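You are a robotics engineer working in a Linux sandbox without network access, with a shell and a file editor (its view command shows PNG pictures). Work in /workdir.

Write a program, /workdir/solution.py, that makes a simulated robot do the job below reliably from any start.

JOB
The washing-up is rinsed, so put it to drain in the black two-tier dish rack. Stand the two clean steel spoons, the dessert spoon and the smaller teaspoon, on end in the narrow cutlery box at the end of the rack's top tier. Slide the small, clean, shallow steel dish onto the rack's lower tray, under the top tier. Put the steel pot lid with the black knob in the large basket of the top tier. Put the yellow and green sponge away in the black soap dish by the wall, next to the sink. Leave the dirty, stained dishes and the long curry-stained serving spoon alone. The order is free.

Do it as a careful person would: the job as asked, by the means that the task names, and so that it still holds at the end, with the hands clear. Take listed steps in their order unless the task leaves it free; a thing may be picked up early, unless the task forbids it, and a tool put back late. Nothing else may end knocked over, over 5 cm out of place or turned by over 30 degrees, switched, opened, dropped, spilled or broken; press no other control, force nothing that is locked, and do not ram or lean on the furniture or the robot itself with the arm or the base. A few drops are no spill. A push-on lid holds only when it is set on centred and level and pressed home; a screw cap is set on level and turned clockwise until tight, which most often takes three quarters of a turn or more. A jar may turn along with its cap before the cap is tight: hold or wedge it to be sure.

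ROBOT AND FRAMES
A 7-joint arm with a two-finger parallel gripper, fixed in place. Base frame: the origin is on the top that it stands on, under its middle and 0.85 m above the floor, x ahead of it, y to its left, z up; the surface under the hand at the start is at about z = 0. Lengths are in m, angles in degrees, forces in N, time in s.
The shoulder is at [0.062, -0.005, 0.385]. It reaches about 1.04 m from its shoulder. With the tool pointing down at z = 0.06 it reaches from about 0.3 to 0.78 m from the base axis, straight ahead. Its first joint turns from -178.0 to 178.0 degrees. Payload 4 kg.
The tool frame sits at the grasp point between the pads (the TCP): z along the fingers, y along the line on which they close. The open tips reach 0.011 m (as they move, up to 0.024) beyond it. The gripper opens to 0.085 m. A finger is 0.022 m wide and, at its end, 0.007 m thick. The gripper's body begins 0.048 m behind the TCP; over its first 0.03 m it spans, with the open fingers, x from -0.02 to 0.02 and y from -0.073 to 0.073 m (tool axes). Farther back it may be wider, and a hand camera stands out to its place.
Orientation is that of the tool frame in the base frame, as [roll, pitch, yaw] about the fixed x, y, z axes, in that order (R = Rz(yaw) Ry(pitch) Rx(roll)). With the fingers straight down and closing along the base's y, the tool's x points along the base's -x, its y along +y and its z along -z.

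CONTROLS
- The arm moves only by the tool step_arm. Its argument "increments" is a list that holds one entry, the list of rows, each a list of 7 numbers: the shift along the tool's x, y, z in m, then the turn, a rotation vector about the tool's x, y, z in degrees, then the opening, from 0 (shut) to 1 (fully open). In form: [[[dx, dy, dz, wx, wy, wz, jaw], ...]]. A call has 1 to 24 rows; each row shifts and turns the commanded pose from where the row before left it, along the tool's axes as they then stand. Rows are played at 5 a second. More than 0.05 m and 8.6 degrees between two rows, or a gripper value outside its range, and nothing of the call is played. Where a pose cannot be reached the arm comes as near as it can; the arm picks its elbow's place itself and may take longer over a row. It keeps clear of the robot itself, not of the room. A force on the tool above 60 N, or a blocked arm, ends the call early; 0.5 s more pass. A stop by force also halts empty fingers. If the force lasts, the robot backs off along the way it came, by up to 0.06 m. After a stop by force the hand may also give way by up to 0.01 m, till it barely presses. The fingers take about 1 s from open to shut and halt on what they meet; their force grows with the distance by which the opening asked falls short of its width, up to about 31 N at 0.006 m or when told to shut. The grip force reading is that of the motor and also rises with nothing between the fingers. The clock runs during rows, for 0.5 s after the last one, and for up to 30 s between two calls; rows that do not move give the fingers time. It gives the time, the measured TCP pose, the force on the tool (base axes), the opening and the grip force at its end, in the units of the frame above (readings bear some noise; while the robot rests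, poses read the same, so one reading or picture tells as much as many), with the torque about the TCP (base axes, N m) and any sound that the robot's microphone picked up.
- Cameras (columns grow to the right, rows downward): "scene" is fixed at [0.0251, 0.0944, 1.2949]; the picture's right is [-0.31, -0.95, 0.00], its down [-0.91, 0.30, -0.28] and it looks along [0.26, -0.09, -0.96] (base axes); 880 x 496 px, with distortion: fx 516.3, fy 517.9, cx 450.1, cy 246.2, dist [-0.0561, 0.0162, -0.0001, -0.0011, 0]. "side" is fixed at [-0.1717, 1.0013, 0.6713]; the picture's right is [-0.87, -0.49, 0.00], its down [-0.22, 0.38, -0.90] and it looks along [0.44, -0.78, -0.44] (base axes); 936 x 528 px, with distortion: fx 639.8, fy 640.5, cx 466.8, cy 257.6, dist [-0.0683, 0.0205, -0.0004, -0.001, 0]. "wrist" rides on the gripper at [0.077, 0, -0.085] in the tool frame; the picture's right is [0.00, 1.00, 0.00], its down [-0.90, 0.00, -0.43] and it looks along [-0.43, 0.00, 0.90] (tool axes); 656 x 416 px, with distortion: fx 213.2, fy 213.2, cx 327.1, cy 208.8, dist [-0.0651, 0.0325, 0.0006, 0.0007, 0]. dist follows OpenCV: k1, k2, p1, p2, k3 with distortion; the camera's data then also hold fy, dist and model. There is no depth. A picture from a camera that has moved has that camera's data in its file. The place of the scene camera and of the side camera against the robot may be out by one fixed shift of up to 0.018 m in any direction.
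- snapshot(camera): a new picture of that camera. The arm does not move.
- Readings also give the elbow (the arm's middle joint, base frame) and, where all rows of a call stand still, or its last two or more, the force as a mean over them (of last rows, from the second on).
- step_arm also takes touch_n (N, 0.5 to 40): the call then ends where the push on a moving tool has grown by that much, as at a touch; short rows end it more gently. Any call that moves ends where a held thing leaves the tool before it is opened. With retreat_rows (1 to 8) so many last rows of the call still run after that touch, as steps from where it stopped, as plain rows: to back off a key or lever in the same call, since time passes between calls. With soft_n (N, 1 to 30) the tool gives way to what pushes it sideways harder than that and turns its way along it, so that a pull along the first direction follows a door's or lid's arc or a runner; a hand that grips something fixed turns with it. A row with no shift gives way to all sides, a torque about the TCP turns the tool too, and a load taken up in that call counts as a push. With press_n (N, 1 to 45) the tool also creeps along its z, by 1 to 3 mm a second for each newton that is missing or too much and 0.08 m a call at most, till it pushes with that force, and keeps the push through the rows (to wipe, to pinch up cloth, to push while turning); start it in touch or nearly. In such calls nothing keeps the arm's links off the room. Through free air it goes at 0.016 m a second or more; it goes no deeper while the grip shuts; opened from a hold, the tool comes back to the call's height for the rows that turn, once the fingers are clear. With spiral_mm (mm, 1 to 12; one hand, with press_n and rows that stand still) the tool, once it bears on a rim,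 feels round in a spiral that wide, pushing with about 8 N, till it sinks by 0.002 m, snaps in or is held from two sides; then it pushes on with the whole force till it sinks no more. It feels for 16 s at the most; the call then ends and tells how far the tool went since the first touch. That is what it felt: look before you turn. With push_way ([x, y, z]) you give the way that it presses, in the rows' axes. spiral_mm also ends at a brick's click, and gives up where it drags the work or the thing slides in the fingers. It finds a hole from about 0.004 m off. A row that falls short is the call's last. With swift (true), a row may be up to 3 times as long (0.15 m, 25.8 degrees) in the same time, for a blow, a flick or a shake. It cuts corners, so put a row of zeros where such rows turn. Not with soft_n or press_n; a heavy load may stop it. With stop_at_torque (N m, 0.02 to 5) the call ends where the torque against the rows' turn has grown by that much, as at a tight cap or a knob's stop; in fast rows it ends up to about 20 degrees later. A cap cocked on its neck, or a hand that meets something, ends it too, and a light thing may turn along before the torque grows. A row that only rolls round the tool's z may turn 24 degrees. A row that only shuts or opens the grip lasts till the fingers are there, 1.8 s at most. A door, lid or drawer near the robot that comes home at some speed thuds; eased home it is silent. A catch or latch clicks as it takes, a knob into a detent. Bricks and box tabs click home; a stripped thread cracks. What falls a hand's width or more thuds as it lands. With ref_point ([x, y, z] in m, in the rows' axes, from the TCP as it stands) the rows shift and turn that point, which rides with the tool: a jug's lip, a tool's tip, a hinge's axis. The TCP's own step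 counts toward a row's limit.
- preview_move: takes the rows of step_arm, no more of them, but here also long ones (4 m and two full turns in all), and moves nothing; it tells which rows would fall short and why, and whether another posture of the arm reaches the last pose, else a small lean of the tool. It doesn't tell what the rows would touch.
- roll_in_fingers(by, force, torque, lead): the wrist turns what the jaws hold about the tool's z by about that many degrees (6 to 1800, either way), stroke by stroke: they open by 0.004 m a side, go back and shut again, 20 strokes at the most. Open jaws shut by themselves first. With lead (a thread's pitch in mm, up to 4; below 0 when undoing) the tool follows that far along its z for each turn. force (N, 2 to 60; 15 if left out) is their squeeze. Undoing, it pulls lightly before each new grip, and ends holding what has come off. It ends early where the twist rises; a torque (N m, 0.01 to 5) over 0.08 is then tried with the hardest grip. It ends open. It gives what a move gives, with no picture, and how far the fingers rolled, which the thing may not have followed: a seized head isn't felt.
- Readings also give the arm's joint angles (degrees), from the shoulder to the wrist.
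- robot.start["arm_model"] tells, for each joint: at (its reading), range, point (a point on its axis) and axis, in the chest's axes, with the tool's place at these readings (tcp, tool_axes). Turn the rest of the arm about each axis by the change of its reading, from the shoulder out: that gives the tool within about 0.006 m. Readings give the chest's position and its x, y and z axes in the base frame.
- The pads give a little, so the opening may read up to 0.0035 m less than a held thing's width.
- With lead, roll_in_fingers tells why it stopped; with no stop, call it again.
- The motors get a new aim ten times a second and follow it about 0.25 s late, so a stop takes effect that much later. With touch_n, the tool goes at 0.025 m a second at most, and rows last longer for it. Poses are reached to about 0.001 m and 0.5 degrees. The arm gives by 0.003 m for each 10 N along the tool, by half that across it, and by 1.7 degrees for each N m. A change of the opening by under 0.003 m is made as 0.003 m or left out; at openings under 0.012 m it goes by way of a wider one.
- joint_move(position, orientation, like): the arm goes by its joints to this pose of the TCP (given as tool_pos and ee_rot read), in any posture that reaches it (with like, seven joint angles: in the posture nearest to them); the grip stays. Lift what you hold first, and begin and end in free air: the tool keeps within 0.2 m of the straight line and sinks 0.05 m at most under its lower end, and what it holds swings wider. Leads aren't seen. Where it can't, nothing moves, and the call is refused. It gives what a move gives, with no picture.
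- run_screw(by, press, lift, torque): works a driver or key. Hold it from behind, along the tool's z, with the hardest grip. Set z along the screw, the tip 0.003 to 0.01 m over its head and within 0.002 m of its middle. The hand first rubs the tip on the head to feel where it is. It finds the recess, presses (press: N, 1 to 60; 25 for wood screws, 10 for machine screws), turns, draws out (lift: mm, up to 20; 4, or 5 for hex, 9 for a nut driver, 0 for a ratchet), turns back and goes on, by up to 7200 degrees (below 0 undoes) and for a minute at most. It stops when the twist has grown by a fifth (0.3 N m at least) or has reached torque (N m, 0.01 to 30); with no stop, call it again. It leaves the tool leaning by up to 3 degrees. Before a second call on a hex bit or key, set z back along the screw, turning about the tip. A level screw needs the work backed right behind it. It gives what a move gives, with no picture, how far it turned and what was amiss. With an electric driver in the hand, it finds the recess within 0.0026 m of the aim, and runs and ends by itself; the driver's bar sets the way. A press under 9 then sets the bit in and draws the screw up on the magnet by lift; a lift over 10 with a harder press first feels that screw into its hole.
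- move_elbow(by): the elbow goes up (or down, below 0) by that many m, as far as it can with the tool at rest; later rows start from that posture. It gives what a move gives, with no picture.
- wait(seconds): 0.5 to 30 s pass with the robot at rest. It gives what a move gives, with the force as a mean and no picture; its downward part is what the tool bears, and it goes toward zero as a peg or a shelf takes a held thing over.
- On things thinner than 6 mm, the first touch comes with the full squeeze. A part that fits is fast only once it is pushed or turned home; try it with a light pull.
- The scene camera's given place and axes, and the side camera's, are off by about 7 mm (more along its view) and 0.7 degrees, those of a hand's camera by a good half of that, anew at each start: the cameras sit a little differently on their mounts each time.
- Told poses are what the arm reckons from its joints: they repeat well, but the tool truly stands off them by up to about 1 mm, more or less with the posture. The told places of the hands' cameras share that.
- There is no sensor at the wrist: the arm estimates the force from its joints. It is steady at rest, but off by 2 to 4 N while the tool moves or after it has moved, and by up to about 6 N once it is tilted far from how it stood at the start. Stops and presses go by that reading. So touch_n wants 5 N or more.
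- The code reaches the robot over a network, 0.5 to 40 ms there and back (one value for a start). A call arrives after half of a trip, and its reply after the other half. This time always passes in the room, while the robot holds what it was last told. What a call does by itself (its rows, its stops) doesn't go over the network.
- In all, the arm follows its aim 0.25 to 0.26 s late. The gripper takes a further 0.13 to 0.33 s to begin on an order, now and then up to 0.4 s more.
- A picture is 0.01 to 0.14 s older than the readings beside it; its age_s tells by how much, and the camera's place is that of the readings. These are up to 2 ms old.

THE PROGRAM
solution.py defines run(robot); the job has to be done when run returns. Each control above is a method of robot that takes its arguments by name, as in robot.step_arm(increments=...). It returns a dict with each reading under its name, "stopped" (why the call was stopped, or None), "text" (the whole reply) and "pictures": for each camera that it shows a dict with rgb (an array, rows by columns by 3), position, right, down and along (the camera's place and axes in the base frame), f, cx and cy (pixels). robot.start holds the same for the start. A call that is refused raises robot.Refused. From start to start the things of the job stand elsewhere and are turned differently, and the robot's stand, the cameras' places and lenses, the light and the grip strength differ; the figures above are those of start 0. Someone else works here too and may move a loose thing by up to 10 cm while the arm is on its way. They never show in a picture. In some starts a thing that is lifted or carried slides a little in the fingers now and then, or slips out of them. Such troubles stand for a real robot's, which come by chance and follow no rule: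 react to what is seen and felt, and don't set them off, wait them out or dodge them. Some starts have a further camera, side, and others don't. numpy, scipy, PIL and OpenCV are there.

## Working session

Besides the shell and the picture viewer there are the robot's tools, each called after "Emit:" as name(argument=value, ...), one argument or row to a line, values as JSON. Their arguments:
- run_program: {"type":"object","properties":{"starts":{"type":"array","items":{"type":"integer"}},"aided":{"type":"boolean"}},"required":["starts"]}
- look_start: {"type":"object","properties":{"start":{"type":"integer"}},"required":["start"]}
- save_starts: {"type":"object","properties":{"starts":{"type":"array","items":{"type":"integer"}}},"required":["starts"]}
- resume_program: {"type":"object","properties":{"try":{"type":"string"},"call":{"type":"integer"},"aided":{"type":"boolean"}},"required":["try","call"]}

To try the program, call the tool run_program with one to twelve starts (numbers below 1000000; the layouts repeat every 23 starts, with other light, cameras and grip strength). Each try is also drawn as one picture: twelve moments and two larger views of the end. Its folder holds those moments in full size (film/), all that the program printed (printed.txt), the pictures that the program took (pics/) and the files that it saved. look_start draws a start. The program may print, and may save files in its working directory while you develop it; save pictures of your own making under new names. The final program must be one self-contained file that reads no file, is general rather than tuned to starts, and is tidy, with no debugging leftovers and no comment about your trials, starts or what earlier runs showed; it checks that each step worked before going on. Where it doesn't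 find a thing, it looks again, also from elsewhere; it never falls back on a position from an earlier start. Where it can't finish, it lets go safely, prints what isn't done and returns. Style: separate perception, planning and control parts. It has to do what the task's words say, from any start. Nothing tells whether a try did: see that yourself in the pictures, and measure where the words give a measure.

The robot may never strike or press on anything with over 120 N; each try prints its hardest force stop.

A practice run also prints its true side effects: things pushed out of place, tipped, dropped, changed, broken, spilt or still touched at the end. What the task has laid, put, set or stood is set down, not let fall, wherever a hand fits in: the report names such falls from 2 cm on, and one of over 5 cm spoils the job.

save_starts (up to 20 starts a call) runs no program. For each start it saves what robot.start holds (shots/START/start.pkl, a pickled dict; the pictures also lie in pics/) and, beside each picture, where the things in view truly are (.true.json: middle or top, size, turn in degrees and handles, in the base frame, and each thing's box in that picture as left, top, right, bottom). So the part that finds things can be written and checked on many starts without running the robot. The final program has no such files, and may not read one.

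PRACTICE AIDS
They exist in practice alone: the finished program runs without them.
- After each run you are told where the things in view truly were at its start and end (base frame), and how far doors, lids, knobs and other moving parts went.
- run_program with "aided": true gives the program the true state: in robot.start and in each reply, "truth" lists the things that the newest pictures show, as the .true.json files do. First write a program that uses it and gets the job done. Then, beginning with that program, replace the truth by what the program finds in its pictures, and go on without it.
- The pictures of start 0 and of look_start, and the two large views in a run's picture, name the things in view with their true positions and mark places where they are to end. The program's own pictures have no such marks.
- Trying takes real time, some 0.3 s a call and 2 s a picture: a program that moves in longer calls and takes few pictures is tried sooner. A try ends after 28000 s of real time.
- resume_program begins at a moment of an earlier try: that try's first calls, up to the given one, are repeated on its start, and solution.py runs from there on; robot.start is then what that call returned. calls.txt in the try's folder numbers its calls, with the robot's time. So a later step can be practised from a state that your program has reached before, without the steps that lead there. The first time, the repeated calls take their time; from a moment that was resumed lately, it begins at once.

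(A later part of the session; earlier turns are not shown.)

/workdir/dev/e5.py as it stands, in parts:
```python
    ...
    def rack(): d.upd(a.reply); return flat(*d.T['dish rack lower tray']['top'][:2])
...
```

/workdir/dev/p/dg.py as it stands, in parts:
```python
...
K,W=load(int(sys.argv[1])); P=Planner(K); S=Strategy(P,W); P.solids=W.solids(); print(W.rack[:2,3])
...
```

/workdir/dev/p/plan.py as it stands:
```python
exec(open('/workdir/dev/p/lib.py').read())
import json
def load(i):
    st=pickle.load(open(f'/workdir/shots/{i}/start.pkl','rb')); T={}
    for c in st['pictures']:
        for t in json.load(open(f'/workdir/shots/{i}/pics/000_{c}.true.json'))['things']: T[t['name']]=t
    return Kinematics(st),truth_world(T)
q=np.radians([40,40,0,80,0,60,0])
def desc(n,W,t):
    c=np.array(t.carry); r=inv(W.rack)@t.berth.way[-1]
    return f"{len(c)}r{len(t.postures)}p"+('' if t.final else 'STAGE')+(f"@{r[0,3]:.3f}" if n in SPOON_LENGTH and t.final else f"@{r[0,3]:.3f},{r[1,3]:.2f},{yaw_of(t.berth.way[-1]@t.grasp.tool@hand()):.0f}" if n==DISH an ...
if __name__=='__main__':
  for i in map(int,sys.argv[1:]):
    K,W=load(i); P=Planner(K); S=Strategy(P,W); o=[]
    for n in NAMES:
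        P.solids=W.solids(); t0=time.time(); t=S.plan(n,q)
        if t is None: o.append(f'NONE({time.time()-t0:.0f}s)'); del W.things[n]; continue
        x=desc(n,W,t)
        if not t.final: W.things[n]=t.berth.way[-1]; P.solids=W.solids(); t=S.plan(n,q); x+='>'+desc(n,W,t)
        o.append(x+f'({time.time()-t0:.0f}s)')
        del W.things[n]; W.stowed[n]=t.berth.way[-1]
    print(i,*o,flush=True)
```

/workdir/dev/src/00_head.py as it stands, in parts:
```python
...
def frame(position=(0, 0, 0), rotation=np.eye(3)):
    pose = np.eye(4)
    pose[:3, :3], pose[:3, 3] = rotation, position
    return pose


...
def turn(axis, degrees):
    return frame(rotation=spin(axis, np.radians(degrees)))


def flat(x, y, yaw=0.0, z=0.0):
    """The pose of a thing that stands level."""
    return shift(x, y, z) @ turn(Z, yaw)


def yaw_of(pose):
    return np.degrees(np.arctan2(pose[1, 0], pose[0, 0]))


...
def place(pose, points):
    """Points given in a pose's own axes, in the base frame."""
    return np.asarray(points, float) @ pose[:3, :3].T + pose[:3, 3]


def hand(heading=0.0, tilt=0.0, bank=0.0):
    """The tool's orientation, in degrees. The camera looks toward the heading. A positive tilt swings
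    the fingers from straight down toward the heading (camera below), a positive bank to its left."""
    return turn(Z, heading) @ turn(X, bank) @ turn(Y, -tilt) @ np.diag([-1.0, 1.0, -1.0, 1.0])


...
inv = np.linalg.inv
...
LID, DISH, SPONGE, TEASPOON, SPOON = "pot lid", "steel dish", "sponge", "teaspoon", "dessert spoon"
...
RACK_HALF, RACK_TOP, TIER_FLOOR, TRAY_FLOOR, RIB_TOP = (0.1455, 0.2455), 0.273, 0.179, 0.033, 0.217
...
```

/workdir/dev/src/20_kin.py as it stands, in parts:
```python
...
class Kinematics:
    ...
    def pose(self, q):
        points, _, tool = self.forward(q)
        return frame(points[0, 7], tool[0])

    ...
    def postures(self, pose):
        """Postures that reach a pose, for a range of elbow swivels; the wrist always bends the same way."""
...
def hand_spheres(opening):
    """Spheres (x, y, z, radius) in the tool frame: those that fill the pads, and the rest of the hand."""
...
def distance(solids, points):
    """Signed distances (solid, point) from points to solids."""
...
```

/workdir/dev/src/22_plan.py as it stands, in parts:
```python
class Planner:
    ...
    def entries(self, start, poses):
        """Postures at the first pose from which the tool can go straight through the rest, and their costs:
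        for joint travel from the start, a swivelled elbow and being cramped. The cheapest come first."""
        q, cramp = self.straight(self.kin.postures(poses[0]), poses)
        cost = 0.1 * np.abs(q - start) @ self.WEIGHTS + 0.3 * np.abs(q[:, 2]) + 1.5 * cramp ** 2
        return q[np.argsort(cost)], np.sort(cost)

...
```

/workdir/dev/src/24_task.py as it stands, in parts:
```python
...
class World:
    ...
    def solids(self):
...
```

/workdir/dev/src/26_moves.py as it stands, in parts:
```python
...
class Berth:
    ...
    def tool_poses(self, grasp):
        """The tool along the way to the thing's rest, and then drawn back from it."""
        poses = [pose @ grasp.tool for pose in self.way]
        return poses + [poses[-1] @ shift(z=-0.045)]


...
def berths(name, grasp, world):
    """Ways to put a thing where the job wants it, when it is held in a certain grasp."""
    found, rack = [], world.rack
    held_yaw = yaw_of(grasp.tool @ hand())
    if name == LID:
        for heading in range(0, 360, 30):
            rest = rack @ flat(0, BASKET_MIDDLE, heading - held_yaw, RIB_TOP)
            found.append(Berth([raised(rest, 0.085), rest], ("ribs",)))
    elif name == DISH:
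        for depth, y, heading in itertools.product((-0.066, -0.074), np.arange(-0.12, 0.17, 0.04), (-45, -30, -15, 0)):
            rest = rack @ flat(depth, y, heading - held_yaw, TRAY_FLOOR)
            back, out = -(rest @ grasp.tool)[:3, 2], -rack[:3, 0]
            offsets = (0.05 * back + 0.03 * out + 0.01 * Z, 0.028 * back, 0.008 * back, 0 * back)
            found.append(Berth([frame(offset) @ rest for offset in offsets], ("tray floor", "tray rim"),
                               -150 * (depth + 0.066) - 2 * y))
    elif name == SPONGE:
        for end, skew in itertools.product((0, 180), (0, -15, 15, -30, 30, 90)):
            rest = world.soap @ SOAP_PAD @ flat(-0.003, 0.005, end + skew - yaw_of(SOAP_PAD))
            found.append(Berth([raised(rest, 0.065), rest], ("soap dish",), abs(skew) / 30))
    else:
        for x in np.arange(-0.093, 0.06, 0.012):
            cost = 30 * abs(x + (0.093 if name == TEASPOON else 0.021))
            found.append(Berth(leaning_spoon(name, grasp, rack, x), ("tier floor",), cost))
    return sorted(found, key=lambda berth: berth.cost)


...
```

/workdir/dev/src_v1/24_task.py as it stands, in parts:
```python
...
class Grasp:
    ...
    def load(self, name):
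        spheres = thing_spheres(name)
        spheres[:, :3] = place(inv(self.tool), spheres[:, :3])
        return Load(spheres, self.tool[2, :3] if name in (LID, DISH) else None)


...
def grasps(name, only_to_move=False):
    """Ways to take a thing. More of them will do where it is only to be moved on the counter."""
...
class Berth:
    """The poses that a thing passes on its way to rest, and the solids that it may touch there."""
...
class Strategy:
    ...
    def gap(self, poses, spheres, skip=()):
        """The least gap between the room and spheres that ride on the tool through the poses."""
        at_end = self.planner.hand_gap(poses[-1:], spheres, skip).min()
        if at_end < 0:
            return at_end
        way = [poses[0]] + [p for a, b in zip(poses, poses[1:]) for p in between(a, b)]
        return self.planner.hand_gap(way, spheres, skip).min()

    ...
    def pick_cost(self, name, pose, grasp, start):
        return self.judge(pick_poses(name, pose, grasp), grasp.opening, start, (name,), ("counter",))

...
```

```bash
cd /workdir; export OMP_NUM_THREADS=1 OPENBLAS_NUM_THREADS=1; python3 dev/p/dg.py 0; sed -n '100,260p' dev/src_v1/24_task.py; cat dev/a2.py
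```

```text
[ 0.581 -0.138]
steel dish [0.241 0.405] 0.0
  pick 2.21 (50, 1) -168 19 [ 37.  72.   0.  82. -36.  70.  -6.]
  pick 2.23 (50, 1) -148 19 [ 43.  77.   0.  65. -24.  84.  -6.]
  pick 2.24 (50, 1) 172 17 [ 33.  69.   0.  99. -54.  57.   1.]
  pick 2.24 (50, -1) 128 18 [ 36.  71.   0.  86. -55.  62. -37.]
    -0.016041632853448392 ['ok', 'ok', 'ok', 'ok', 'ok', 'ok', 'ok', 'ok', 'ok', 'ok', 'ok', 'ok', 'ok', 'ok', 'ok', 'ok', 'ok', 'ok', 'ok']
    -0.012582507096230985 ['ok', 'ok', 'ok', 'ok', 'ok', 'ok', 'ok', 'ok', 'ok', 'ok', 'ok', 'ok', 'ok', 'ok', 'ok', 'ok', 'ok', 'ok', 'ok']
    -0.004313301406800747 ['ok', 'ok', 'ok', 'ok', 'ok', 'ok', 'ok', 'ok', 'ok', 'ok', 'ok', 'ok', 'ok', 'ok', 'ok', 'ok', 'ok', 'ok', 'ok']
teaspoon [0.446 0.535] -144.0

@dataclass
class Grasp:
    """The tool's pose in a thing's frame, the openings before and in the grip, and how awkward it is.
    Grasps of the same kind differ only by a turn that leaves the thing looking the same."""
    tool: np.ndarray
    opening: float
    closed: float
    cost: float = 0.0
    kind: tuple = ()

    def load(self, name):
        spheres = thing_spheres(name)
        spheres[:, :3] = place(inv(self.tool), spheres[:, :3])
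        return Load(spheres, self.tool[2, :3] if name in (LID, DISH) else None)


def pinch(spot, orientation, depth, lowest=None, opening=0.0):
    """The tool's pose with the point that lies `depth` along it at a spot. With `lowest`, the pose is
    lifted or lowered so that the lowest corner of the fingertips is at that height."""
    tool = shift(*spot) @ orientation @ shift(z=-depth)
    if lowest is not None:
        corners = [(x, y * (opening / 2 + 0.005), fingertip(opening)) for x in (-0.011, 0.011) for y in (-1, 1)]
        tool = raised(tool, lowest - place(tool, corners)[:, 2].min())
    return tool


SPOON_GRIP = {TEASPOON: -0.32, SPOON: -0.18}
SPOON_WAYS = [(180, -30), (180, -20), (180, -40)]


def grasps(name, only_to_move=False):
    """Ways to take a thing. More of them will do where it is only to be moved on the counter."""
    found = []
    if name == LID:
        for heading, tilt in itertools.product(range(0, 360, 30), (0, -15, -30, -45)):
            tool = pinch((0, 0, KNOB_LEVEL), hand(heading, tilt), 0.008)
            found.append(Grasp(tool, 0.07, 0, abs(tilt) / 10, (tilt,)))
    elif name == DISH:
        for heading, side, tilt in itertools.product(range(0, 360, 20), (-1, 1), (0, -25) if only_to_move else (50,)):
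            tool = pinch((0, side * 0.042, 0.027), hand(0, tilt, -side * 10), 0.009 if tilt > 0 else 0.006)
            tool = turn(Z, heading) @ raised(tool, 0.002 * (tilt > 0))
            found.append(Grasp(tool, 0.026, 0, abs(tilt) / 25, (tilt, side)))
    elif name == SPONGE:
        for end, tilt, bank, skew in itertools.product((0, 180), (0, -15, 15, -30, 30, -45, -60),
                                                       (0, -12, 12), (0, -15, 15)):
            tool = pinch((0, 0, 0.016), hand(end + skew, tilt, bank), 0.006, 0.002, 0.06)
            cost = abs(tilt) / 30 + abs(bank) / 8 + abs(skew) / 10
            found.append(Grasp(tool, FULL_OPENING, 0.035, cost, (tilt, bank, skew)))
    else:
        spot = ((-0.1 if only_to_move else SPOON_GRIP[name]) * SPOON_LENGTH[name], 0, 0)
        ways = (itertools.product((0, 180), (0, -15, 15, -30, 30, -45), (0, -10, 10, -20, 20)) if only_to_move
                else [(*way, bank) for way in SPOON_WAYS for bank in (0, -6, 6)])
        for heading, tilt, bank in ways:
            cost = abs(bank) / 5 + abs(abs(tilt) - 28 * (not only_to_move)) / 20
            tool = pinch(spot, hand(heading, tilt, bank), 0.02, 0.0003, 0.022)
            found.append(Grasp(tool, 0.022, 0, cost, (heading, tilt, bank)))
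    return sorted(found, key=lambda grasp: grasp.cost)


@dataclass
class Berth:
    """The poses that a thing passes on its way to rest, and the solids that it may touch there."""
    way: list
    rests_on: tuple
    cost: float = 0.0


def leaning_spoon(name, rack, x):
    """The way of a spoon into the cutlery box. It stands on its bowl, square to the end wall, and leans
    on it with its hollow side: that keeps its weight near its foot, so that the foot does not slide."""
    height, foot, gap = RACK_TOP - TIER_FLOOR, 0.03, 0.007
    tip = SPOON_SHAPE[-1] * [1, 0, 1] * SPOON_LENGTH[name]
    lean = np.degrees(np.arctan2(foot - gap, height))
    rest = rack @ flat(x, BOX_END - foot, 90, TIER_FLOOR) @ turn(Y, 90 + lean) @ shift(*-tip)
    inward = frame(-0.012 * rack[:3, 1]) @ rest
    return [raised(inward, height + 0.03), raised(inward, 0.035), raised(rest, 0.018), rest]


def berths(name, grasp, world):
    """Ways to put a thing where the job wants it, when it is held in a certain grasp."""
    found, rack = [], world.rack
    held_yaw = yaw_of(grasp.tool @ hand())
    if name == LID:
        for heading in range(0, 360, 30):
            rest = rack @ flat(0, BASKET_MIDDLE, heading - held_yaw, RIB_TOP)
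            found.append(Berth([raised(rest, 0.1), rest], ("ribs",)))
    elif name == DISH:
        for depth, y, heading in itertools.product((-0.066, -0.072, -0.078), np.arange(-0.16, 0.17, 0.02),
                                                   range(-45, 46, 15)):
            rest = rack @ flat(depth, y, heading - held_yaw, TRAY_FLOOR)
            back, out = -(rest @ grasp.tool)[:3, 2], -rack[:3, 0]
            offsets = (0.05 * back + 0.03 * out + 0.01 * Z, 0.028 * back, 0.008 * back, 0 * back)
            found.append(Berth([frame(offset) @ rest for offset in offsets], ("tray floor", "tray rim"),
                               -300 * (depth + 0.066) + abs(heading) / 45))
    elif name == SPONGE:
        for end, skew in itertools.product((0, 180), (0, -15, 15, -30, 30, 90)):
            rest = world.soap @ flat(0.038, 0, end + skew, 0.016)
            found.append(Berth([raised(rest, 0.065), rest], ("soap dish",), abs(skew) / 30))
    else:
        for x in np.arange(-0.093, 0.08, 0.012):
            cost = 40 * abs(x + (0.093 if name == TEASPOON else 0.021))
            found.append(Berth(leaning_spoon(name, rack, x), ("tier floor",), cost))
    return sorted(found, key=lambda berth: berth.cost)


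def stages(name, pose, world):
    """Places on the open counter where a thing can be laid to be taken anew, the nearest first."""
    found = []
    turns = range(0, 360, 30) if name in (SPONGE, TEASPOON, SPOON) else (0,)
    for x, y, by in itertools.product(np.arange(0.28, 0.55, 0.065), np.arange(0.25, 0.52, 0.065), turns):
        rest = flat(x, y, yaw_of(pose) + by)
        cost = 5 * np.linalg.norm(rest[:3, 3] - pose[:3, 3]) + min(by, 360 - by) / 90
        found.append(Berth([raised(rest, 0.06), rest], ("counter",), cost))
    return sorted(found, key=lambda berth: berth.cost)


def pick_poses(name, pose, grasp):
    """The tool above the thing, and in the grip."""
    grip = pose @ grasp.tool
    return [raised(grip, 0.07), grip]


def berth_poses(berth, grasp):
    """The tool along the way to the thing's rest, and then drawn back from it."""
    poses = [pose @ grasp.tool for pose in berth.way]
    return poses + [poses[-1] @ shift(z=-0.045)]


class Strategy:
    """Chooses grasps and places that the arm can reach without touching anything else."""
    CLOSE_MARGIN = 0.004

    def __init__(self, planner, world):
        self.planner, self.world = planner, world

    def gap(self, poses, spheres, skip=()):
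        """The least gap between the room and spheres that ride on the tool through the poses."""
        at_end = self.planner.hand_gap(poses[-1:], spheres, skip).min()
        if at_end < 0:
            return at_end
        way = [poses[0]] + [p for a, b in zip(poses, poses[1:]) for p in between(a, b)]
        return self.planner.hand_gap(way, spheres, skip).min()

    def judge(self, poses, opening, start, skip, pads_skip):
        """The cost of taking the hand through the poses, or None if it cannot be done."""
        pads, body = hand_spheres(opening)
        gap = self.gap(poses[:-1] if len(poses) > 2 else poses, body, skip)
        if gap > self.CLOSE_MARGIN:
            gap = min(gap, self.gap(poses, pads, skip + pads_skip))
        if gap <= self.CLOSE_MARGIN:
            return None
        postures = self.planner.entries(start, poses)[0]
        if not len(postures):
            return None
        return 60 * max(0.015 - gap, 0) + 0.25 * self.planner.effort(start, postures[:1])[0] + 1 / len(postures)

    def viewpoint(self, eye, heading, start):
        """A tool pose in free air that puts the camera at a point, or near it, and has it look down."""
        spheres = np.vstack(hand_spheres(FULL_OPENING))
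        toward = unit((np.array([0.35, 0.3, 0]) - eye) * [1, 1, 0])
RACK_VIEWS=[(0.6,-0.16,0.6,180),(0.55,0.02,0.55,-110)]
SOAP_VIEWS=[(0.2,-0.24,0.42,-150),(0.08,-0.25,0.42,-150)]
COUNTER_VIEWS=[(0.3,0.26,0.3,-100),(0.46,0.27,0.3,-130),(0.65,0.28,0.3,180),(0.66,0.5,0.3,-150),(0.5,0.46,0.3,160),(0.52,0.66,0.3,-140),(0.31,0.62,0.3,180),(0.17,0.43,0.3,-170)]
class Dev2(Dev):
    def line(s,tag,n):
        s.upd(s.a.reply); t=s.T[NAMES[n]]; a=s.a
        old='' if t['at']>=a.reply['time']-0.01 else ' OLD'
        print(f"  {tag:7s} t{a.reply['time']:.0f} w{a.width:.4f} inhand {np.round(place(inv(a.pose),t['centre'])*1000).astype(int)} at {t['centre']} yaw {t.get('yaw')} tilt {t.get('tilt')}{old}",(a.stopped or '')[:60],a.reply.get('sound') or '')
    def views(s,vs,tag):
        for *eye,h in vs:
            p=s.S.viewpoint(np.array(eye),h,s.a.joints)
            if p is None: print('no view',eye); continue
            s.a.reach(p); s.shot('wrist',tag)
    def check(s,n,tag):
        s.line(tag,n)
        if s.a.width<GRIP_WIDTH[n][0] or (n==SPONGE and 'left' in (s.a.stopped or '')): raise Trouble('lost')
    def pick(s,n):
        a=s.a
        for k in range(4):
            s.sync(); g,st=s.S.plan(n,a.joints); pose=s.W.things[n]
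            if g is None: raise Trouble('no plan')
            print(n,'grasp',tb(g),'stage' if st else '')
            hover,grip=pick_poses(n,pose,g)
            a.reach(hover,grip); s.shot('wrist','hover '+n); s.sync()
            if np.abs(s.W.things[n]-pose)[:3,3].max()<0.003: break
            print('MOVED on the way',pose[:2,3],s.W.things[n][:2,3])
        a.opening=g.opening
        if n in SPOON_LENGTH:
            if a.glide(raised(grip,0.006),touch=6): a.glide(raised(grip,-0.005),step=0.0015,touch=5)
        else: a.glide(grip,touch=6)
        s.line('at',n); s.shot('wrist','at '+n); s.sync()
        if np.abs(s.W.things[n]-pose)[:3,3].max()>0.004:
            print('MOVED in descent',pose[:2,3],s.W.things[n][:2,3]); a.glide(hover); raise Trouble('moved')
        a.set_opening(g.closed,2); s.line('shut',n)
        del s.W.things[n]; s.P.solids=s.W.solids(); a.load=g.load(n)
        a.glide(hover,step=0.015); s.check(n,'lifted'); s.shot('wrist','held '+n)
        return g,st
    def put(s,n,g,b):
        a=s.a; poses=berth_poses(b,g); rest=poses[-2]
        swing=a.swing
        def sw(q): swing(q); s.check(n,'swing')
        a.swing=sw
        try: a.reach(*poses)
        finally: del a.swing
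        s.shot('wrist','above '+n); box_='tier floor' in b.rests_on
        ok=a.glide(*poses[1:-2],raised(rest,0.012),touch=6); s.check(n,'near')
        if ok: a.glide(raised(rest,0.003 if box_ and n==TEASPOON else -0.01),step=0.0015,touch=5); s.check(n,'touch')
        print('   dz',(a.pose[2,3]-rest[2,3]).round(4))
        if a.stopped: a.glide(raised(a.pose,0.001))
        s.shot('wrist','down '+n)
        a.set_opening(g.opening,5); a.load=Load(); s.line('open',n)
        a.glide(a.aim@shift(z=-0.045),step=0.01)
        if n==DISH: a.glide(poses[0],step=0.01)
        s.line('after',n); a.set_opening(FULL_OPENING) if n!=DISH else 0; s.shot('wrist','after '+n)
    def do(s,n):
        for k in range(5):
            try:
                g,st=s.pick(n); b=st or s.S.berth(n,g,s.a.joints)
                s.put(n,g,b)
                if st is None:
                    s.W.stowed[n]=b.way[-1]; s.P.solids=s.W.solids(); return
            except Trouble as e:
                a=s.a; print('TROUBLE',e,'|',a.reply['text'][:300].replace('\n',' ') if str(e)=='lost' else ''); a.load=Load(); a.set_opening(0.05,3); s.shot('wrist','lost '+n); s.shot('scene','lost '+n); s.line('lies',n); s.sync()
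                if n not in s.W.things or str(e)=='no plan': return
def run(robot):
    d=Dev2(robot)
    try:
        d.views(RACK_VIEWS,'rack'); d.views(SOAP_VIEWS,'soap'); d.views(COUNTER_VIEWS,'counter')
        for n in (LID,DISH,SPONGE,TEASPOON,SPOON): d.do(n)
        d.views(RACK_VIEWS[::-1],'end')
    finally: d.dump()
```

```bash
cd /workdir; export OMP_NUM_THREADS=1 OPENBLAS_NUM_THREADS=1; cat > dev/p/dg2.py <<'E'
exec(open('/workdir/dev/p/dg.py').read().split("for n in (DISH")[0])
n=DISH; pose=W.things[n]; G=grasps(n,pose,True); rack=W.rack
for side in (-1,1):
    g=[x for x in G if x.kind[1]==side][0]; held=yaw_of(g.tool@hand()); pads,body=hand_spheres(g.opening)
    for heading in (-45,-30,-15,0,15):
        o=[]
        for y in np.arange(-.16,.17,.04):
            rest = rack @ flat(-.066, y, heading - held, TRAY_FLOOR)
            back, out = -(rest @ g.tool)[:3, 2], -rack[:3, 0]
            offsets = (0.05 * back + 0.03 * out + 0.01 * Z, 0.028 * back, 0.008 * back, 0 * back)
            b=Berth([frame(offset) @ rest for offset in offsets], ("tray floor", "tray rim")); e=b.tool_poses(g)
            o.append(f"{S.gap(e[:-1],g.load(n),(n,*b.rests_on))*1000:3.0f}/{S.gap(e[:-1],body,(n,))*1000:3.0f}/{len(P.entries(q,e)[0]):2d}")
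        print(side,f'{heading:4d}',*o)
for side in (-1,1):
    print(side,[(int(round(yaw_of(pose@g.tool@hand()))),(lambda c: c and round(c,1))(S.pick_cost(n,pose,g,q))) for g in G if g.kind[1]==side])
E
python3 dev/p/dg2.py 0; python3 dev/p/dg2.py 1; for i in 0 1 2 3; do grep -h "steel dish grasp" runs/023_start*/printed.txt | head -8; break; done
```

```text
[ 0.581 -0.138]
-1  -45  17/ -2/ 9  33/  1/ 0  33/  1/ 0  33/  1/ 0  33/  1/ 0  33/  1/ 0  33/  1/ 0  33/  1/ 0   1/  1/ 0
-1  -30  17/-22/ 8  33/ -3/ 9  33/ -3/ 0  33/ -3/ 0  33/ -3/ 0  33/ -3/ 0  33/ -3/ 0  33/ -3/ 0  10/ -3/ 0
-1  -15  14/-29/ 0  33/-11/ 0  33/ -9/ 8  33/ -9/ 9  33/ -9/ 0  33/ -9/ 0  33/ -9/ 0  33/ -9/ 0  18/ -9/ 0
-1    0   4/-53/ 0  33/-23/ 0  33/-14/ 0  33/-14/ 0  33/-14/ 9  33/-14/10  33/-14/ 9  33/-14/ 0  17/-14/ 0
-1   15  -4/-95/ 0  33/-55/ 0  33/-17/ 0  33/-17/ 0  33/-17/ 0  33/-17/10  33/-17/10  33/-17/11  18/-17/11
1  -45  17/-41/ 0  33/-41/ 0  33/-42/ 0  33/-41/ 0  33/-41/ 0  33/-44/ 0  33/-49/14  22/-49/18 -16/-28/19
1  -30  17/-38/ 0  33/-38/ 0  33/-38/ 0  33/-38/ 0  33/-38/ 0  33/-38/ 0  33/-44/11  27/-48/15 -13/-23/19
1  -15  18/-17/ 0  33/-17/ 0  33/-17/ 0  33/-17/ 0  33/-17/ 0  33/-17/ 0  33/-17/15  33/-38/19  -4/-30/19
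1    0  17/-14/ 0  33/-14/ 0  33/-14/ 0  33/-14/ 0  33/-14/ 0  33/-14/ 0  33/-14/ 0  33/-23/ 0   4/-31/ 0
1   15  18/ -9/ 9  33/ -9/ 0  33/ -9/ 0  33/ -9/ 0  33/ -9/ 0  33/ -9/ 0  33/ -9/ 0  33/-11/ 0  14/-29/ 0
-1 [(-12, np.float64(0.7)), (8, np.float64(2.2)), (28, None), (48, None), (68, None), (88, None), (108, np.float64(0.4)), (128, np.float64(0.2)), (148, np.float64(0.2)), (168, np.float64(0.3)), (-172, np.float64(0.5)), (-152, np.float64(1.3)), (-132, np.float64(1.5)), (-112, np.float64(0.6)), (-92, np.float64(0.5)), (-72, np.float64(0.6)), (-52, np.float64(0.6)), (-32, np.float64(0.7))]
1 [(12, np.float64(0.7)), (32, np.float64(0.7)), (52, np.float64(0.7)), (72, None), (92, None), (112, None), (132, None), (152, None), (172, np.float64(0.2)), (-168, np.float64(0.2)), (-148, np.float64(0.2)), (-128, np.float64(0.3)), (-108, np.float64(0.9)), (-88, None), (-68, np.float64(0.9)), (-48, np.float64(0.4)), (-28, np.float64(0.5)), (-8, np.float64(0.6))]
[ 0.543 -0.188]
-1  -45  17/ -2/10  33/  1/ 0  33/  1/ 0  33/  1/ 0  33/  1/ 0  33/  1/ 0  33/  1/ 0  33/  1/ 0   1/  1/ 0
-1  -30  17/-22/ 9  33/ -3/ 9  33/ -3/10  33/ -3/ 0  33/ -3/ 0  33/ -3/ 0  33/ -3/ 0  33/ -3/ 0  10/ -3/ 0
-1  -15  14/-29/ 0  33/-11/ 0  33/ -9/ 9  33/ -9/10  33/ -9/ 9  33/ -9/ 0  33/ -9/ 0  33/ -9/ 0  18/ -9/ 0
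-1    0   4/-53/ 0  33/-23/ 0  33/-14/ 0  33/-14/ 0  33/-14/10  33/-14/11  33/-14/10  33/-14/ 0  17/-14/ 0
-1   15  -4/-95/ 0  33/-55/ 0  33/-17/ 0  33/-17/ 0  33/-17/ 0  33/-17/10  33/-17/11  33/-17/12  18/-17/11
1  -45  17/-41/ 0  33/-41/ 0  33/-42/ 0  33/-41/ 0  33/-41/ 0  33/-44/ 0  33/-49/14  22/-49/18 -16/-28/19
1  -30  17/-38/ 0  33/-38/ 0  33/-38/ 0  33/-38/ 0  33/-38/ 0  33/-38/ 0  33/-44/13  27/-48/17 -13/-23/14
1  -15  18/-17/ 0  33/-17/ 0  33/-17/ 0  33/-17/ 0  33/-17/ 0  33/-17/ 0  33/-17/ 0  33/-38/ 0  -4/-30/ 6
1    0  17/-14/ 0  33/-14/ 0  33/-14/ 0  33/-14/ 0  33/-14/ 0  33/-14/ 0  33/-14/ 0  33/-23/ 0   4/-31/ 0
1   15  18/ -9/10  33/ -9/10  33/ -9/ 0  33/ -9/ 0  33/ -9/ 0  33/ -9/ 0  33/ -9/ 0  33/-11/ 0  14/-29/ 0
-1 [(-12, np.float64(1.7)), (8, None), (28, None), (48, None), (68, None), (88, np.float64(1.7)), (108, None), (128, np.float64(0.3)), (148, np.float64(0.3)), (168, np.float64(0.3)), (-172, np.float64(0.3)), (-152, np.float64(0.3)), (-132, np.float64(0.6)), (-112, np.float64(0.9)), (-92, np.float64(1.3)), (-72, np.float64(1.4)), (-52, np.float64(1.4)), (-32, np.float64(1.7))]
1 [(12, np.float64(1.5)), (32, np.float64(1.7)), (52, np.float64(1.7)), (72, None), (92, None), (112, None), (132, None), (152, None), (172, None), (-168, np.float64(0.2)), (-148, np.float64(0.2)), (-128, np.float64(0.7)), (-108, np.float64(0.3)), (-88, np.float64(0.5)), (-68, np.float64(0.7)), (-48, np.float64(1.1)), (-28, np.float64(1.2)), (-8, np.float64(1.5))]
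steel dish grasp (180, 50, 10) 
steel dish grasp (160, 50, -10) 
steel dish grasp (180, 50, -10) 
steel dish grasp (-160, 50, -10) 
steel dish grasp (160, 50, -10) 
steel dish grasp (160, 50, 10) 
```

```bash
cd /workdir; export OMP_NUM_THREADS=1 OPENBLAS_NUM_THREADS=1; sed -n '260,330p' dev/src_v1/24_task.py; sed -n '1,45p' dev/src_v1/24_task.py | grep -n "rack\|tray\|tier"; cat > dev/p/dg3.py <<'E'
exec(open('/workdir/dev/p/dg.py').read().split("for n in (DISH")[0])
n=DISH; pose=W.things[n]; G=grasps(n,pose,True); rack=W.rack
g=[x for x in G if x.kind[1]==-1][0]; held=yaw_of(g.tool@hand()); pads,body=hand_spheres(g.opening)
rest = rack @ flat(-.066, 0, 0 - held, TRAY_FLOOR)
T=rest@g.tool; print(inv(rack)@T)
c=place(T,body[:,:3]); d=distance(P.solids,c)-body[:,3]
for k in np.argsort(d.min(1))[:5]: j=d[k].argmin(); print(P.solids[k].name,d[k,j],body[j],place(inv(rack),c[j]))
E
python3 dev/p/dg3.py 0; grep -h -A12 "steel dish grasp" runs/023_start1/printed.txt | head -30
```

```text
        toward = unit((np.array([0.35, 0.3, 0]) - eye) * [1, 1, 0])
        for by, aside, tilt in itertools.product((0, 0.03, 0.06, 0.1), (0, 25, -25, 60, -60), (-12, 5, -25)):
            pose = shift(*(eye + by * toward)) @ hand(heading + aside, tilt) @ shift(*-CAMERA_SPOT)
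            if self.planner.hand_gap([pose], spheres)[0] > 0.035 and len(self.planner.entries(start, [pose])[0]):
                return pose
        return None

    def pick_cost(self, name, pose, grasp, start):
        return self.judge(pick_poses(name, pose, grasp), grasp.opening, start, (name,), ("counter",))

    def berth_cost(self, name, berth, grasp, start):
        poses = berth_poses(berth, grasp)
        margin = 0.03 if "counter" in berth.rests_on else 0.001
        if self.gap(poses[:-1], grasp.load(name).spheres, (name, *berth.rests_on)) < margin:
            return None
        return self.judge(poses, grasp.opening, start, (name,), berth.rests_on)

    @staticmethod
    def best(options, extra_cost, patience=1.0):
        """The option with the least total cost. Options come cheapest first, and those that cost more
        than `patience` above the first one that will do are not tried."""
        best, least, limit = None, np.inf, np.inf
        for option in options:
            if option.cost > min(limit, least):
                break
            extra = extra_cost(option)
            if extra is not None:
                limit = min(limit, option.cost + patience)
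                if option.cost + extra < least:
                    best, least = option, option.cost + extra
        return best

    def berth(self, name, grasp, start, patience=1.0):
        """The best way to put a thing away in a certain grasp, if there is any."""
        return self.best(berths(name, grasp, self.world), lambda b: self.berth_cost(name, b, grasp, start), patience)

    def final_grasp(self, name, pose, start, known):
        """The best grasp with which the thing can be both taken and put away."""
        def cost(grasp):
            if known.get(grasp.kind) is False:
                return None
            extra = self.pick_cost(name, pose, grasp, start)
            if extra is not None and grasp.kind not in known:
                known[grasp.kind] = self.berth(name, grasp, start, patience=-1) is not None
            return extra if known.get(grasp.kind) else None

        return self.best(grasps(name), cost)

    def plan(self, name, start):
        """A grasp for a thing and, if it must first be laid elsewhere on the counter, the way there."""
        pose, known = self.world.things[name], {}
        grasp = self.final_grasp(name, pose, start, known)
        if grasp is not None:
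            return grasp, None
        grasp = self.best(grasps(name, only_to_move=True), lambda g: self.pick_cost(name, pose, g, start))
        if grasp is None:
            return None, None

        def cost(stage):
            extra = self.berth_cost(name, stage, grasp, start)
            if extra is None:
                return None
            then = self.final_grasp(name, stage.way[-1], start, known)
            return None if then is None else extra + 2 * then.cost

        stage = self.best(stages(name, pose, self.world), cost, patience=0.5)
        return (grasp, stage) if stage is not None else (None, None)
22:def rack_solids(rack):
24:    solids = [box("tier floor", rack, (-0.119, 0.119), length, (0.175, TIER_FLOOR)),
25:              box("tray floor", rack, (-0.14, 0.14), length, (0, TRAY_FLOOR)),
26:              box("ribs", rack, (-0.045, 0.045), (-0.22, 0.12), (TIER_FLOOR, RIB_TOP)),
27:              box("rack", rack, (-0.13, 0.13), (DIVIDER - 0.007, DIVIDER), (TIER_FLOOR, 0.271))]
29:        solids += [box("rack", rack, (s * 0.122, s * 0.128), length, (0.175, 0.22)),
30:                   box("rack", rack, (s * 0.126, s * 0.133), length, (0.21, RACK_TOP)),
31:                   box("rack", rack, (s * 0.13, s * 0.146), length, (0.252, RACK_TOP)),
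32:                   box("rack", rack, (-0.146, 0.146), (s * 0.223, s * 0.246), (0, 0.22)),
33:                   box("rack", rack, (-0.146, 0.146), (s * 0.228, s * 0.246), (0.21, RACK_TOP)),
34:                   box("tray rim", rack, (s * 0.129, s * 0.146), length, (0, 0.047))]
[ 0.581 -0.138]
[[-0.6564 -0.1996  0.7275 -0.064 ]
 [-0.      0.9644  0.2645 -0.0435]
 [-0.7544  0.1736 -0.633   0.0677]
 [ 0.      0.      0.      1.    ]]
tier floor -0.013610204577445984 [-0.048 -0.007 -0.118  0.012] [-0.117  -0.0815  0.1774]
rack -0.009774371411651373 [-0.048  0.007 -0.118  0.012] [-0.1198 -0.068   0.1798]
rack 0.018814578756690025 [-0.048  0.007 -0.118  0.012] [-0.1198 -0.068   0.1798]
tray floor 0.026659565150737762 [ 0.008  -0.027  -0.0232  0.012 ] [-0.0808 -0.0757  0.0717]
tray rim 0.02821384698152542 [ 0.083  0.    -0.098  0.02 ] [-0.1898 -0.0694  0.0671]
steel dish grasp (180, 50, 10) 
  at      t92 w0.0256 inhand [16 39 23] at [0.107, 0.415, 0.015] yaw 7.0 tilt 0  
  shut    t93 w0.0072 inhand [15 38 24] at [0.105, 0.416, 0.015] yaw 5.0 tilt 0  
  lifted  t95 w0.0067 inhand [19 35 27] at [0.105, 0.418, 0.08] yaw 5.0 tilt 7  
  swing   t102 w0.0064 inhand [19 36 27] at [0.429, 0.223, 0.308] yaw -110.0 tilt 14  
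  swing   t105 w0.0064 inhand [20 36 27] at [0.418, -0.086, 0.331] yaw -161.0 tilt 9  
  swing   t107 w0.0064 inhand [19 37 27] at [0.217, -0.291, 0.303] yaw 156.0 tilt 26  
  swing   t112 w0.0064 inhand [20 36 27] at [0.238, -0.315, 0.158] yaw 151.0 tilt 22  
  swing   t115 w0.0064 inhand [19 36 27] at [0.406, -0.315, 0.084] yaw 152.0 tilt 8  
  near    t119 w0.0064 inhand [19 37 27] at [0.472, -0.33, 0.054] yaw 152.0 tilt 7  
  touch   t121 w0.0064 inhand [19 37 27] at [0.472, -0.33, 0.051] yaw 151.0 tilt 6 stopped in row 6: the force on the tool changed by as much a 
   dz 0.0083
  open    t124 w0.0259 inhand [22 36 30] at [0.472, -0.33, 0.048] yaw 150.0 tilt 0  
```

```bash
cd /workdir; export OMP_NUM_THREADS=1 OPENBLAS_NUM_THREADS=1; cat > dev/p/dg3.py <<'E'
exec(open('/workdir/dev/p/dg.py').read().split("for n in (DISH")[0])
print(np.degrees(K.limits).round())
n=DISH; pose=W.things[n]; G=grasps(n,pose,True); rack=W.rack
for side in (-1,1):
  g=[x for x in G if x.kind[1]==side][0]; held=yaw_of(g.tool@hand()); pads,body=hand_spheres(g.opening)
  for y,h in ((-.16,-45),(-.08,-45),(0,-45),(.08,-45),(-.08,-15),(0,0),(.1,-15),(.1,15),(.1,40)):
    rest = rack @ flat(-.072, y, h - held, TRAY_FLOOR); T=rest@g.tool
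    K.limits0=K.limits.copy(); K.limits=K.limits*2; Q=K.postures(T); K.limits=K.limits0
    print(side,y,h,len(Q),*[np.degrees(Q[i]).round().astype(int) for i in (0,len(Q)//2,-1)] if len(Q) else '')
E
python3 dev/p/dg3.py 0; diff <(sed -n '/def postures/,/return q\[/p' dev/src_v1/20_kin.py) <(sed -n '/def postures/,/return q\[/p' dev/src/20_kin.py)
```

```text
[ 0.581 -0.138]
[[-175.  175.]
 [-126.  126.]
 [-175.  175.]
 [   2.  145.]
 [-175.  175.]
 [-117.  117.]
 [-175.  175.]]
-1 -0.16 -45 19 [  -7   85   57  131 -153   90  -66] [ -49   64    0  129 -160   63   -7] [-89  88 -56 128 171  57  66]
-1 -0.08 -45 19 [   6   88   54  140 -162   92  -70] [ -36   67    0  138 -171   76   -8] [-78  90 -53 137 172  76  57]
-1 0 -45 19 [  23   91   52  146 -172   88  -79] [-19  72   0 145 175  87 -17] [-60  93 -50 143 170  96  45]
-1 0.08 -45 19 [  45   92   51  148 -178   74  -92] [  3  73   0 146 159  87 -30] [-38  95 -49 145 160 112  28]
-1 -0.08 -15 19 [ -13   84   58  124 -131  103  -45] [ -55   63    0  122 -124   54   -7] [-94  87 -57 121 163  23  95]
-1 0 0 19 [  -8   84   58  124 -124  107  -37] [ -50   63    0  122 -114   53   -7] [-89  87 -57 121 153  15 111]
-1 0.1 -15 19 [  15   90   53  144 -154  109  -53] [ -27   70    0  143 -155   80    4] [-68  93 -51 141 179  66  69]
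-1 0.1 15 19 [   2   84   58  124 -121  109  -32] [ -39   63    0  123 -110   53   -6] [-79  87 -57 121 145  13 122]
-1 0.1 40 19 [  -1   83   60  104 -104  109  -29] [-38  64   0 102 -72  54 -30] [ -73   86  -59  101   28   28 -110]
1 -0.16 -45 19 [  32   83   59  117 -156   19  -98] [ -8  63   0 116 122  50  15] [-46  86 -58 114 134  98  51]
1 -0.08 -45 19 [  44   83   59  117 -136   11 -125] [  4  63   0 116 110  50  15] [-34  86 -58 115 126 104  41]
1 0 -45 19 [ 55  83  59 115 -72  10 165] [ 16  63   0 113  96  50  18] [-22  86 -58 112 118 106  34]
1 0.08 -45 19 [ 65  83  60 109 -36  19 123] [ 26  63   0 108  82  51  24] [-10  86 -59 107 110 108  29]
1 -0.08 -15 19 [  34   86   55  137 -172   61  -66] [ -9  66   0 136 159  70   3] [-49  89 -54 134 156  98  60]
1 0 0 19 [  39   89   53  144 -174   77  -60] [ -3  70   0 143 167  82   4] [-44  92 -51 141 164 100  64]
1 0.1 -15 19 [  70   85   57  132 -168   27  -92] [ 28  64   0 130 126  58  -2] [-13  88 -55 129 131 109  35]
1 0.1 15 19 [  49   92   51  148 -175   86  -57] [  7  73   0 146 171  90   5] [-34  95 -49 145 169 103  67]
1 0.1 40 19 [  19   91   52  146 -146  116  -15] [ -24   71    0  144 -147   79   37] [-64  93 -50 143 181  60 102]
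2c2
<         """Postures that reach a pose, for a range of elbow swivels and both ways of bending the wrist."""
---
>         """Postures that reach a pose, for a range of elbow swivels; the wrist always bends the same way."""
9c9
<         aside = spin(line, np.radians(np.arange(-60, 61, 10))) @ unit(Z - line[2] * line)
---
>         aside = spin(line, np.radians(np.arange(-63, 64, 7))) @ unit(Z - line[2] * line)
23,25c23
<         flipped = q.copy()
<         flipped[:, 4:] = q[:, 4:] * [1, -1, 1] - np.pi * np.sign(q[:, 4:]) * [1, 0, 1]
<         q, miss = self.follow(np.vstack([q, flipped]), pose, steps=3)
---
>         q, miss = self.follow(q, pose, steps=3)
```

```bash
cd /workdir; export OMP_NUM_THREADS=1 OPENBLAS_NUM_THREADS=1; python3 - <<'E'
import re
p='dev/src/26_moves.py'; s=open(p).read()
old=s[s.index("        for depth, y, heading in itertools.product((-0.066, -0.074)"):s.index("    elif name == SPONGE:\n        for end, skew")]
new='''        side = np.sign(grasp.kind[1])
        for depth, y, heading, pitch in itertools.product((-0.068, -0.076), np.arange(-0.15, 0.16, 0.03),
                                                          (55, 40, 25), (0, 4)):
            rest = rack @ flat(depth, y, side * heading, TRAY_FLOOR + 0.0007 * pitch) @ turn(Y, -pitch) @ turn(Z, -held_yaw)
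            out = -rack[:3, 0]
            offsets = (0.07 * out + 0.04 * Z, 0.016 * out + 0.024 * Z, 0.002 * out + 0.012 * Z, 0 * Z)
            found.append(Berth([frame(offset) @ rest for offset in offsets], ("tray floor", "tray rim"),
                               -60 * (depth + 0.068) + pitch / 10))
'''
s=s.replace(old,new); open(p,'w').write(s)
E
python3 dev/p/dg.py 0;python3 dev/p/dg.py 1
```

```text
[ 0.581 -0.138]
steel dish [0.241 0.405] 0.0
  pick 2.21 (50, 1) -168 19 [ 37.  72.   0.  82. -36.  70.  -6.]
  pick 2.23 (50, 1) -148 19 [ 43.  77.   0.  65. -24.  84.  -6.]
  pick 2.24 (50, 1) 172 17 [ 33.  69.   0.  99. -54.  57.   1.]
  pick 2.24 (50, -1) 128 18 [ 36.  71.   0.  86. -55.  62. -37.]
  berth 1.83 [-0.068  0.   ] 55 7 [-44.  62.  23. 133. -93.  75.  25.] [23. 30. 37. 43. 49. 55. 15.]
  berth 2.1 [-0.068  0.03 ] 55 7 [-41.  63.  22. 137. -97.  76.  30.] [22. 15. 29. 36. 42. 48. 54.]
  berth 2.19 [-0.076 -0.09 ] 40 8 [ -48.   60.   24.  133. -101.   72.   20.] [24. 31. 38. 44. 51. 56. 62. 16.]
  berth 2.29 [-0.076 -0.06 ] 40 7 [ -46.   61.   23.  138. -105.   74.   25.] [23. 31. 37. 44. 50. 55. 16.]
   gap -0.026 q6@0/27 gap@4/27 gap@4/27 gap@4/27 gap@4/27 gap@4/27 gap@4/27 gap@4/27 gap@4/27 gap@4/27 gap@4/27 gap@4/27 gap@4/27 gap@4/27 gap@4/27 gap@4/27 gap@4/27 gap@4/27 gap@4/27
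   gap -0.025 q6@0/28 gap@5/28 gap@5/28 gap@5/28 gap@5/28 gap@5/28 gap@5/28 gap@5/28 gap@5/28 gap@5/28 gap@5/28 gap@5/28 gap@5/28 gap@5/28 gap@5/28 gap@5/28 gap@5/28 gap@5/28 gap@5/28
teaspoon [0.446 0.535] -144.0
[ 0.543 -0.188]
steel dish [0.107 0.415] 0.0
  pick 2.23 (50, 1) -148 19 [ 54.  71.   0.  86. -34.  69.  -4.]
  pick 2.23 (50, 1) -168 19 [ 49.  68.   0. 102. -51.  57.   3.]
  pick 2.25 (50, -1) 148 19 [ 53.  70.   0.  89. -53.  61. -34.]
  pick 2.26 (50, -1) 168 19 [ 59.  74.   0.  74. -39.  74. -38.]
  berth 1.67 [-0.068  0.03 ] 55 8 [-58.  60.  15. 132. -85.  66.  27.] [15. 23. 30. 37. 43. 49.  8. 55.]
  berth 1.76 [-0.068  0.   ] 55 8 [-60.  60.  16. 127. -81.  67.  21.] [16. 23. 30. 37. 44. 50. 55.  8.]
  berth 1.79 [-0.076 -0.06 ] 40 9 [-62.  58.  16. 132. -94.  65.  23.] [16. 24. 31. 38. 45. 51. 56.  8. 62.]
  berth 2.01 [-0.068  0.06 ] 55 9 [-56.  62.  15. 137. -90.  66.  33.] [15. 22.  8. 29. 36. 42. 48. 54.  0.]
   gap -0.032 q6@2/30 gap@8/30 gap@8/30 gap@8/30 gap@8/30 gap@8/30 gap@8/30 gap@8/30 gap@8/30 gap@8/30 gap@8/30 gap@8/30 gap@8/30 gap@8/30 gap@8/30 gap@8/30 gap@8/30 gap@8/30 gap@8/30
   gap -0.014 q6@2/30 gap@8/30 gap@8/30 gap@8/30 gap@8/30 gap@8/30 gap@8/30 gap@8/30 gap@8/30 gap@8/30 gap@8/30 gap@8/30 gap@8/30 gap@8/30 gap@8/30 gap@8/30 gap@8/30 gap@8/30 gap@8/30
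teaspoon [0.392 0.43 ] 38.0
  pick 0.62 (-0.32, 180, -30) -142 13 [  44.   62.  -23.  124.  140.   43. -153.]
  pick 0.86 (-0.32, 180, -20) -142 15 [  52.   55.   -8.  116.  129.   16. -145.]
  pick 1.35 (-0.32, 180, -40) -142 9 [  43.   70.  -27.  129.  148.   66. -159.]
  berth 0.97 [-0.093   0.2091] -90 11 [ 54.  44.  20.  89.  44. 101.  44.] [ 20.  29.  10.  38.  46.  54.  62.   0.  68.  75. -10.]
  berth 1.33 [-0.081   0.2091] -90 11 [ 52.  45.  19.  86.  44. 102.  45.] [ 19.  29.  10.  38.  46.  54.  61.   0.  68.  74. -10.]
  berth 1.7 [-0.069   0.2091] -90 10 [ 51.  46.  19.  84.  45. 102.  46.] [19. 28. 10. 37. 45. 53. 60. 67.  0. 74.]
  berth 2.06 [-0.057   0.2091] -90 10 [ 50.  47.  19.  82.  46. 102.  48.] [19. 28. 10. 37. 45. 53. 60. 67.  0. 73.]
   gap 0.011 gap@0/27 gap@0/27 gap@0/27 gap@0/27 gap@0/27 miss@3/27 miss@3/27 q7@1/27 q7@0/27 flip@3/27 miss@3/27 miss@3/27 miss@3/27 miss@3/27 jump@3/27 gap@10/27 q6@11/27 q6@10/27
   gap 0.012 gap@0/31 gap@0/31 gap@0/31 gap@0/31 gap@0/31 miss@3/31 flip@3/31 q7@1/31 q7@0/31 flip@3/31 miss@3/31 miss@3/31 miss@3/31 miss@3/31 q6@11/31 q6@11/31 q6@11/31 q6@11/31
```

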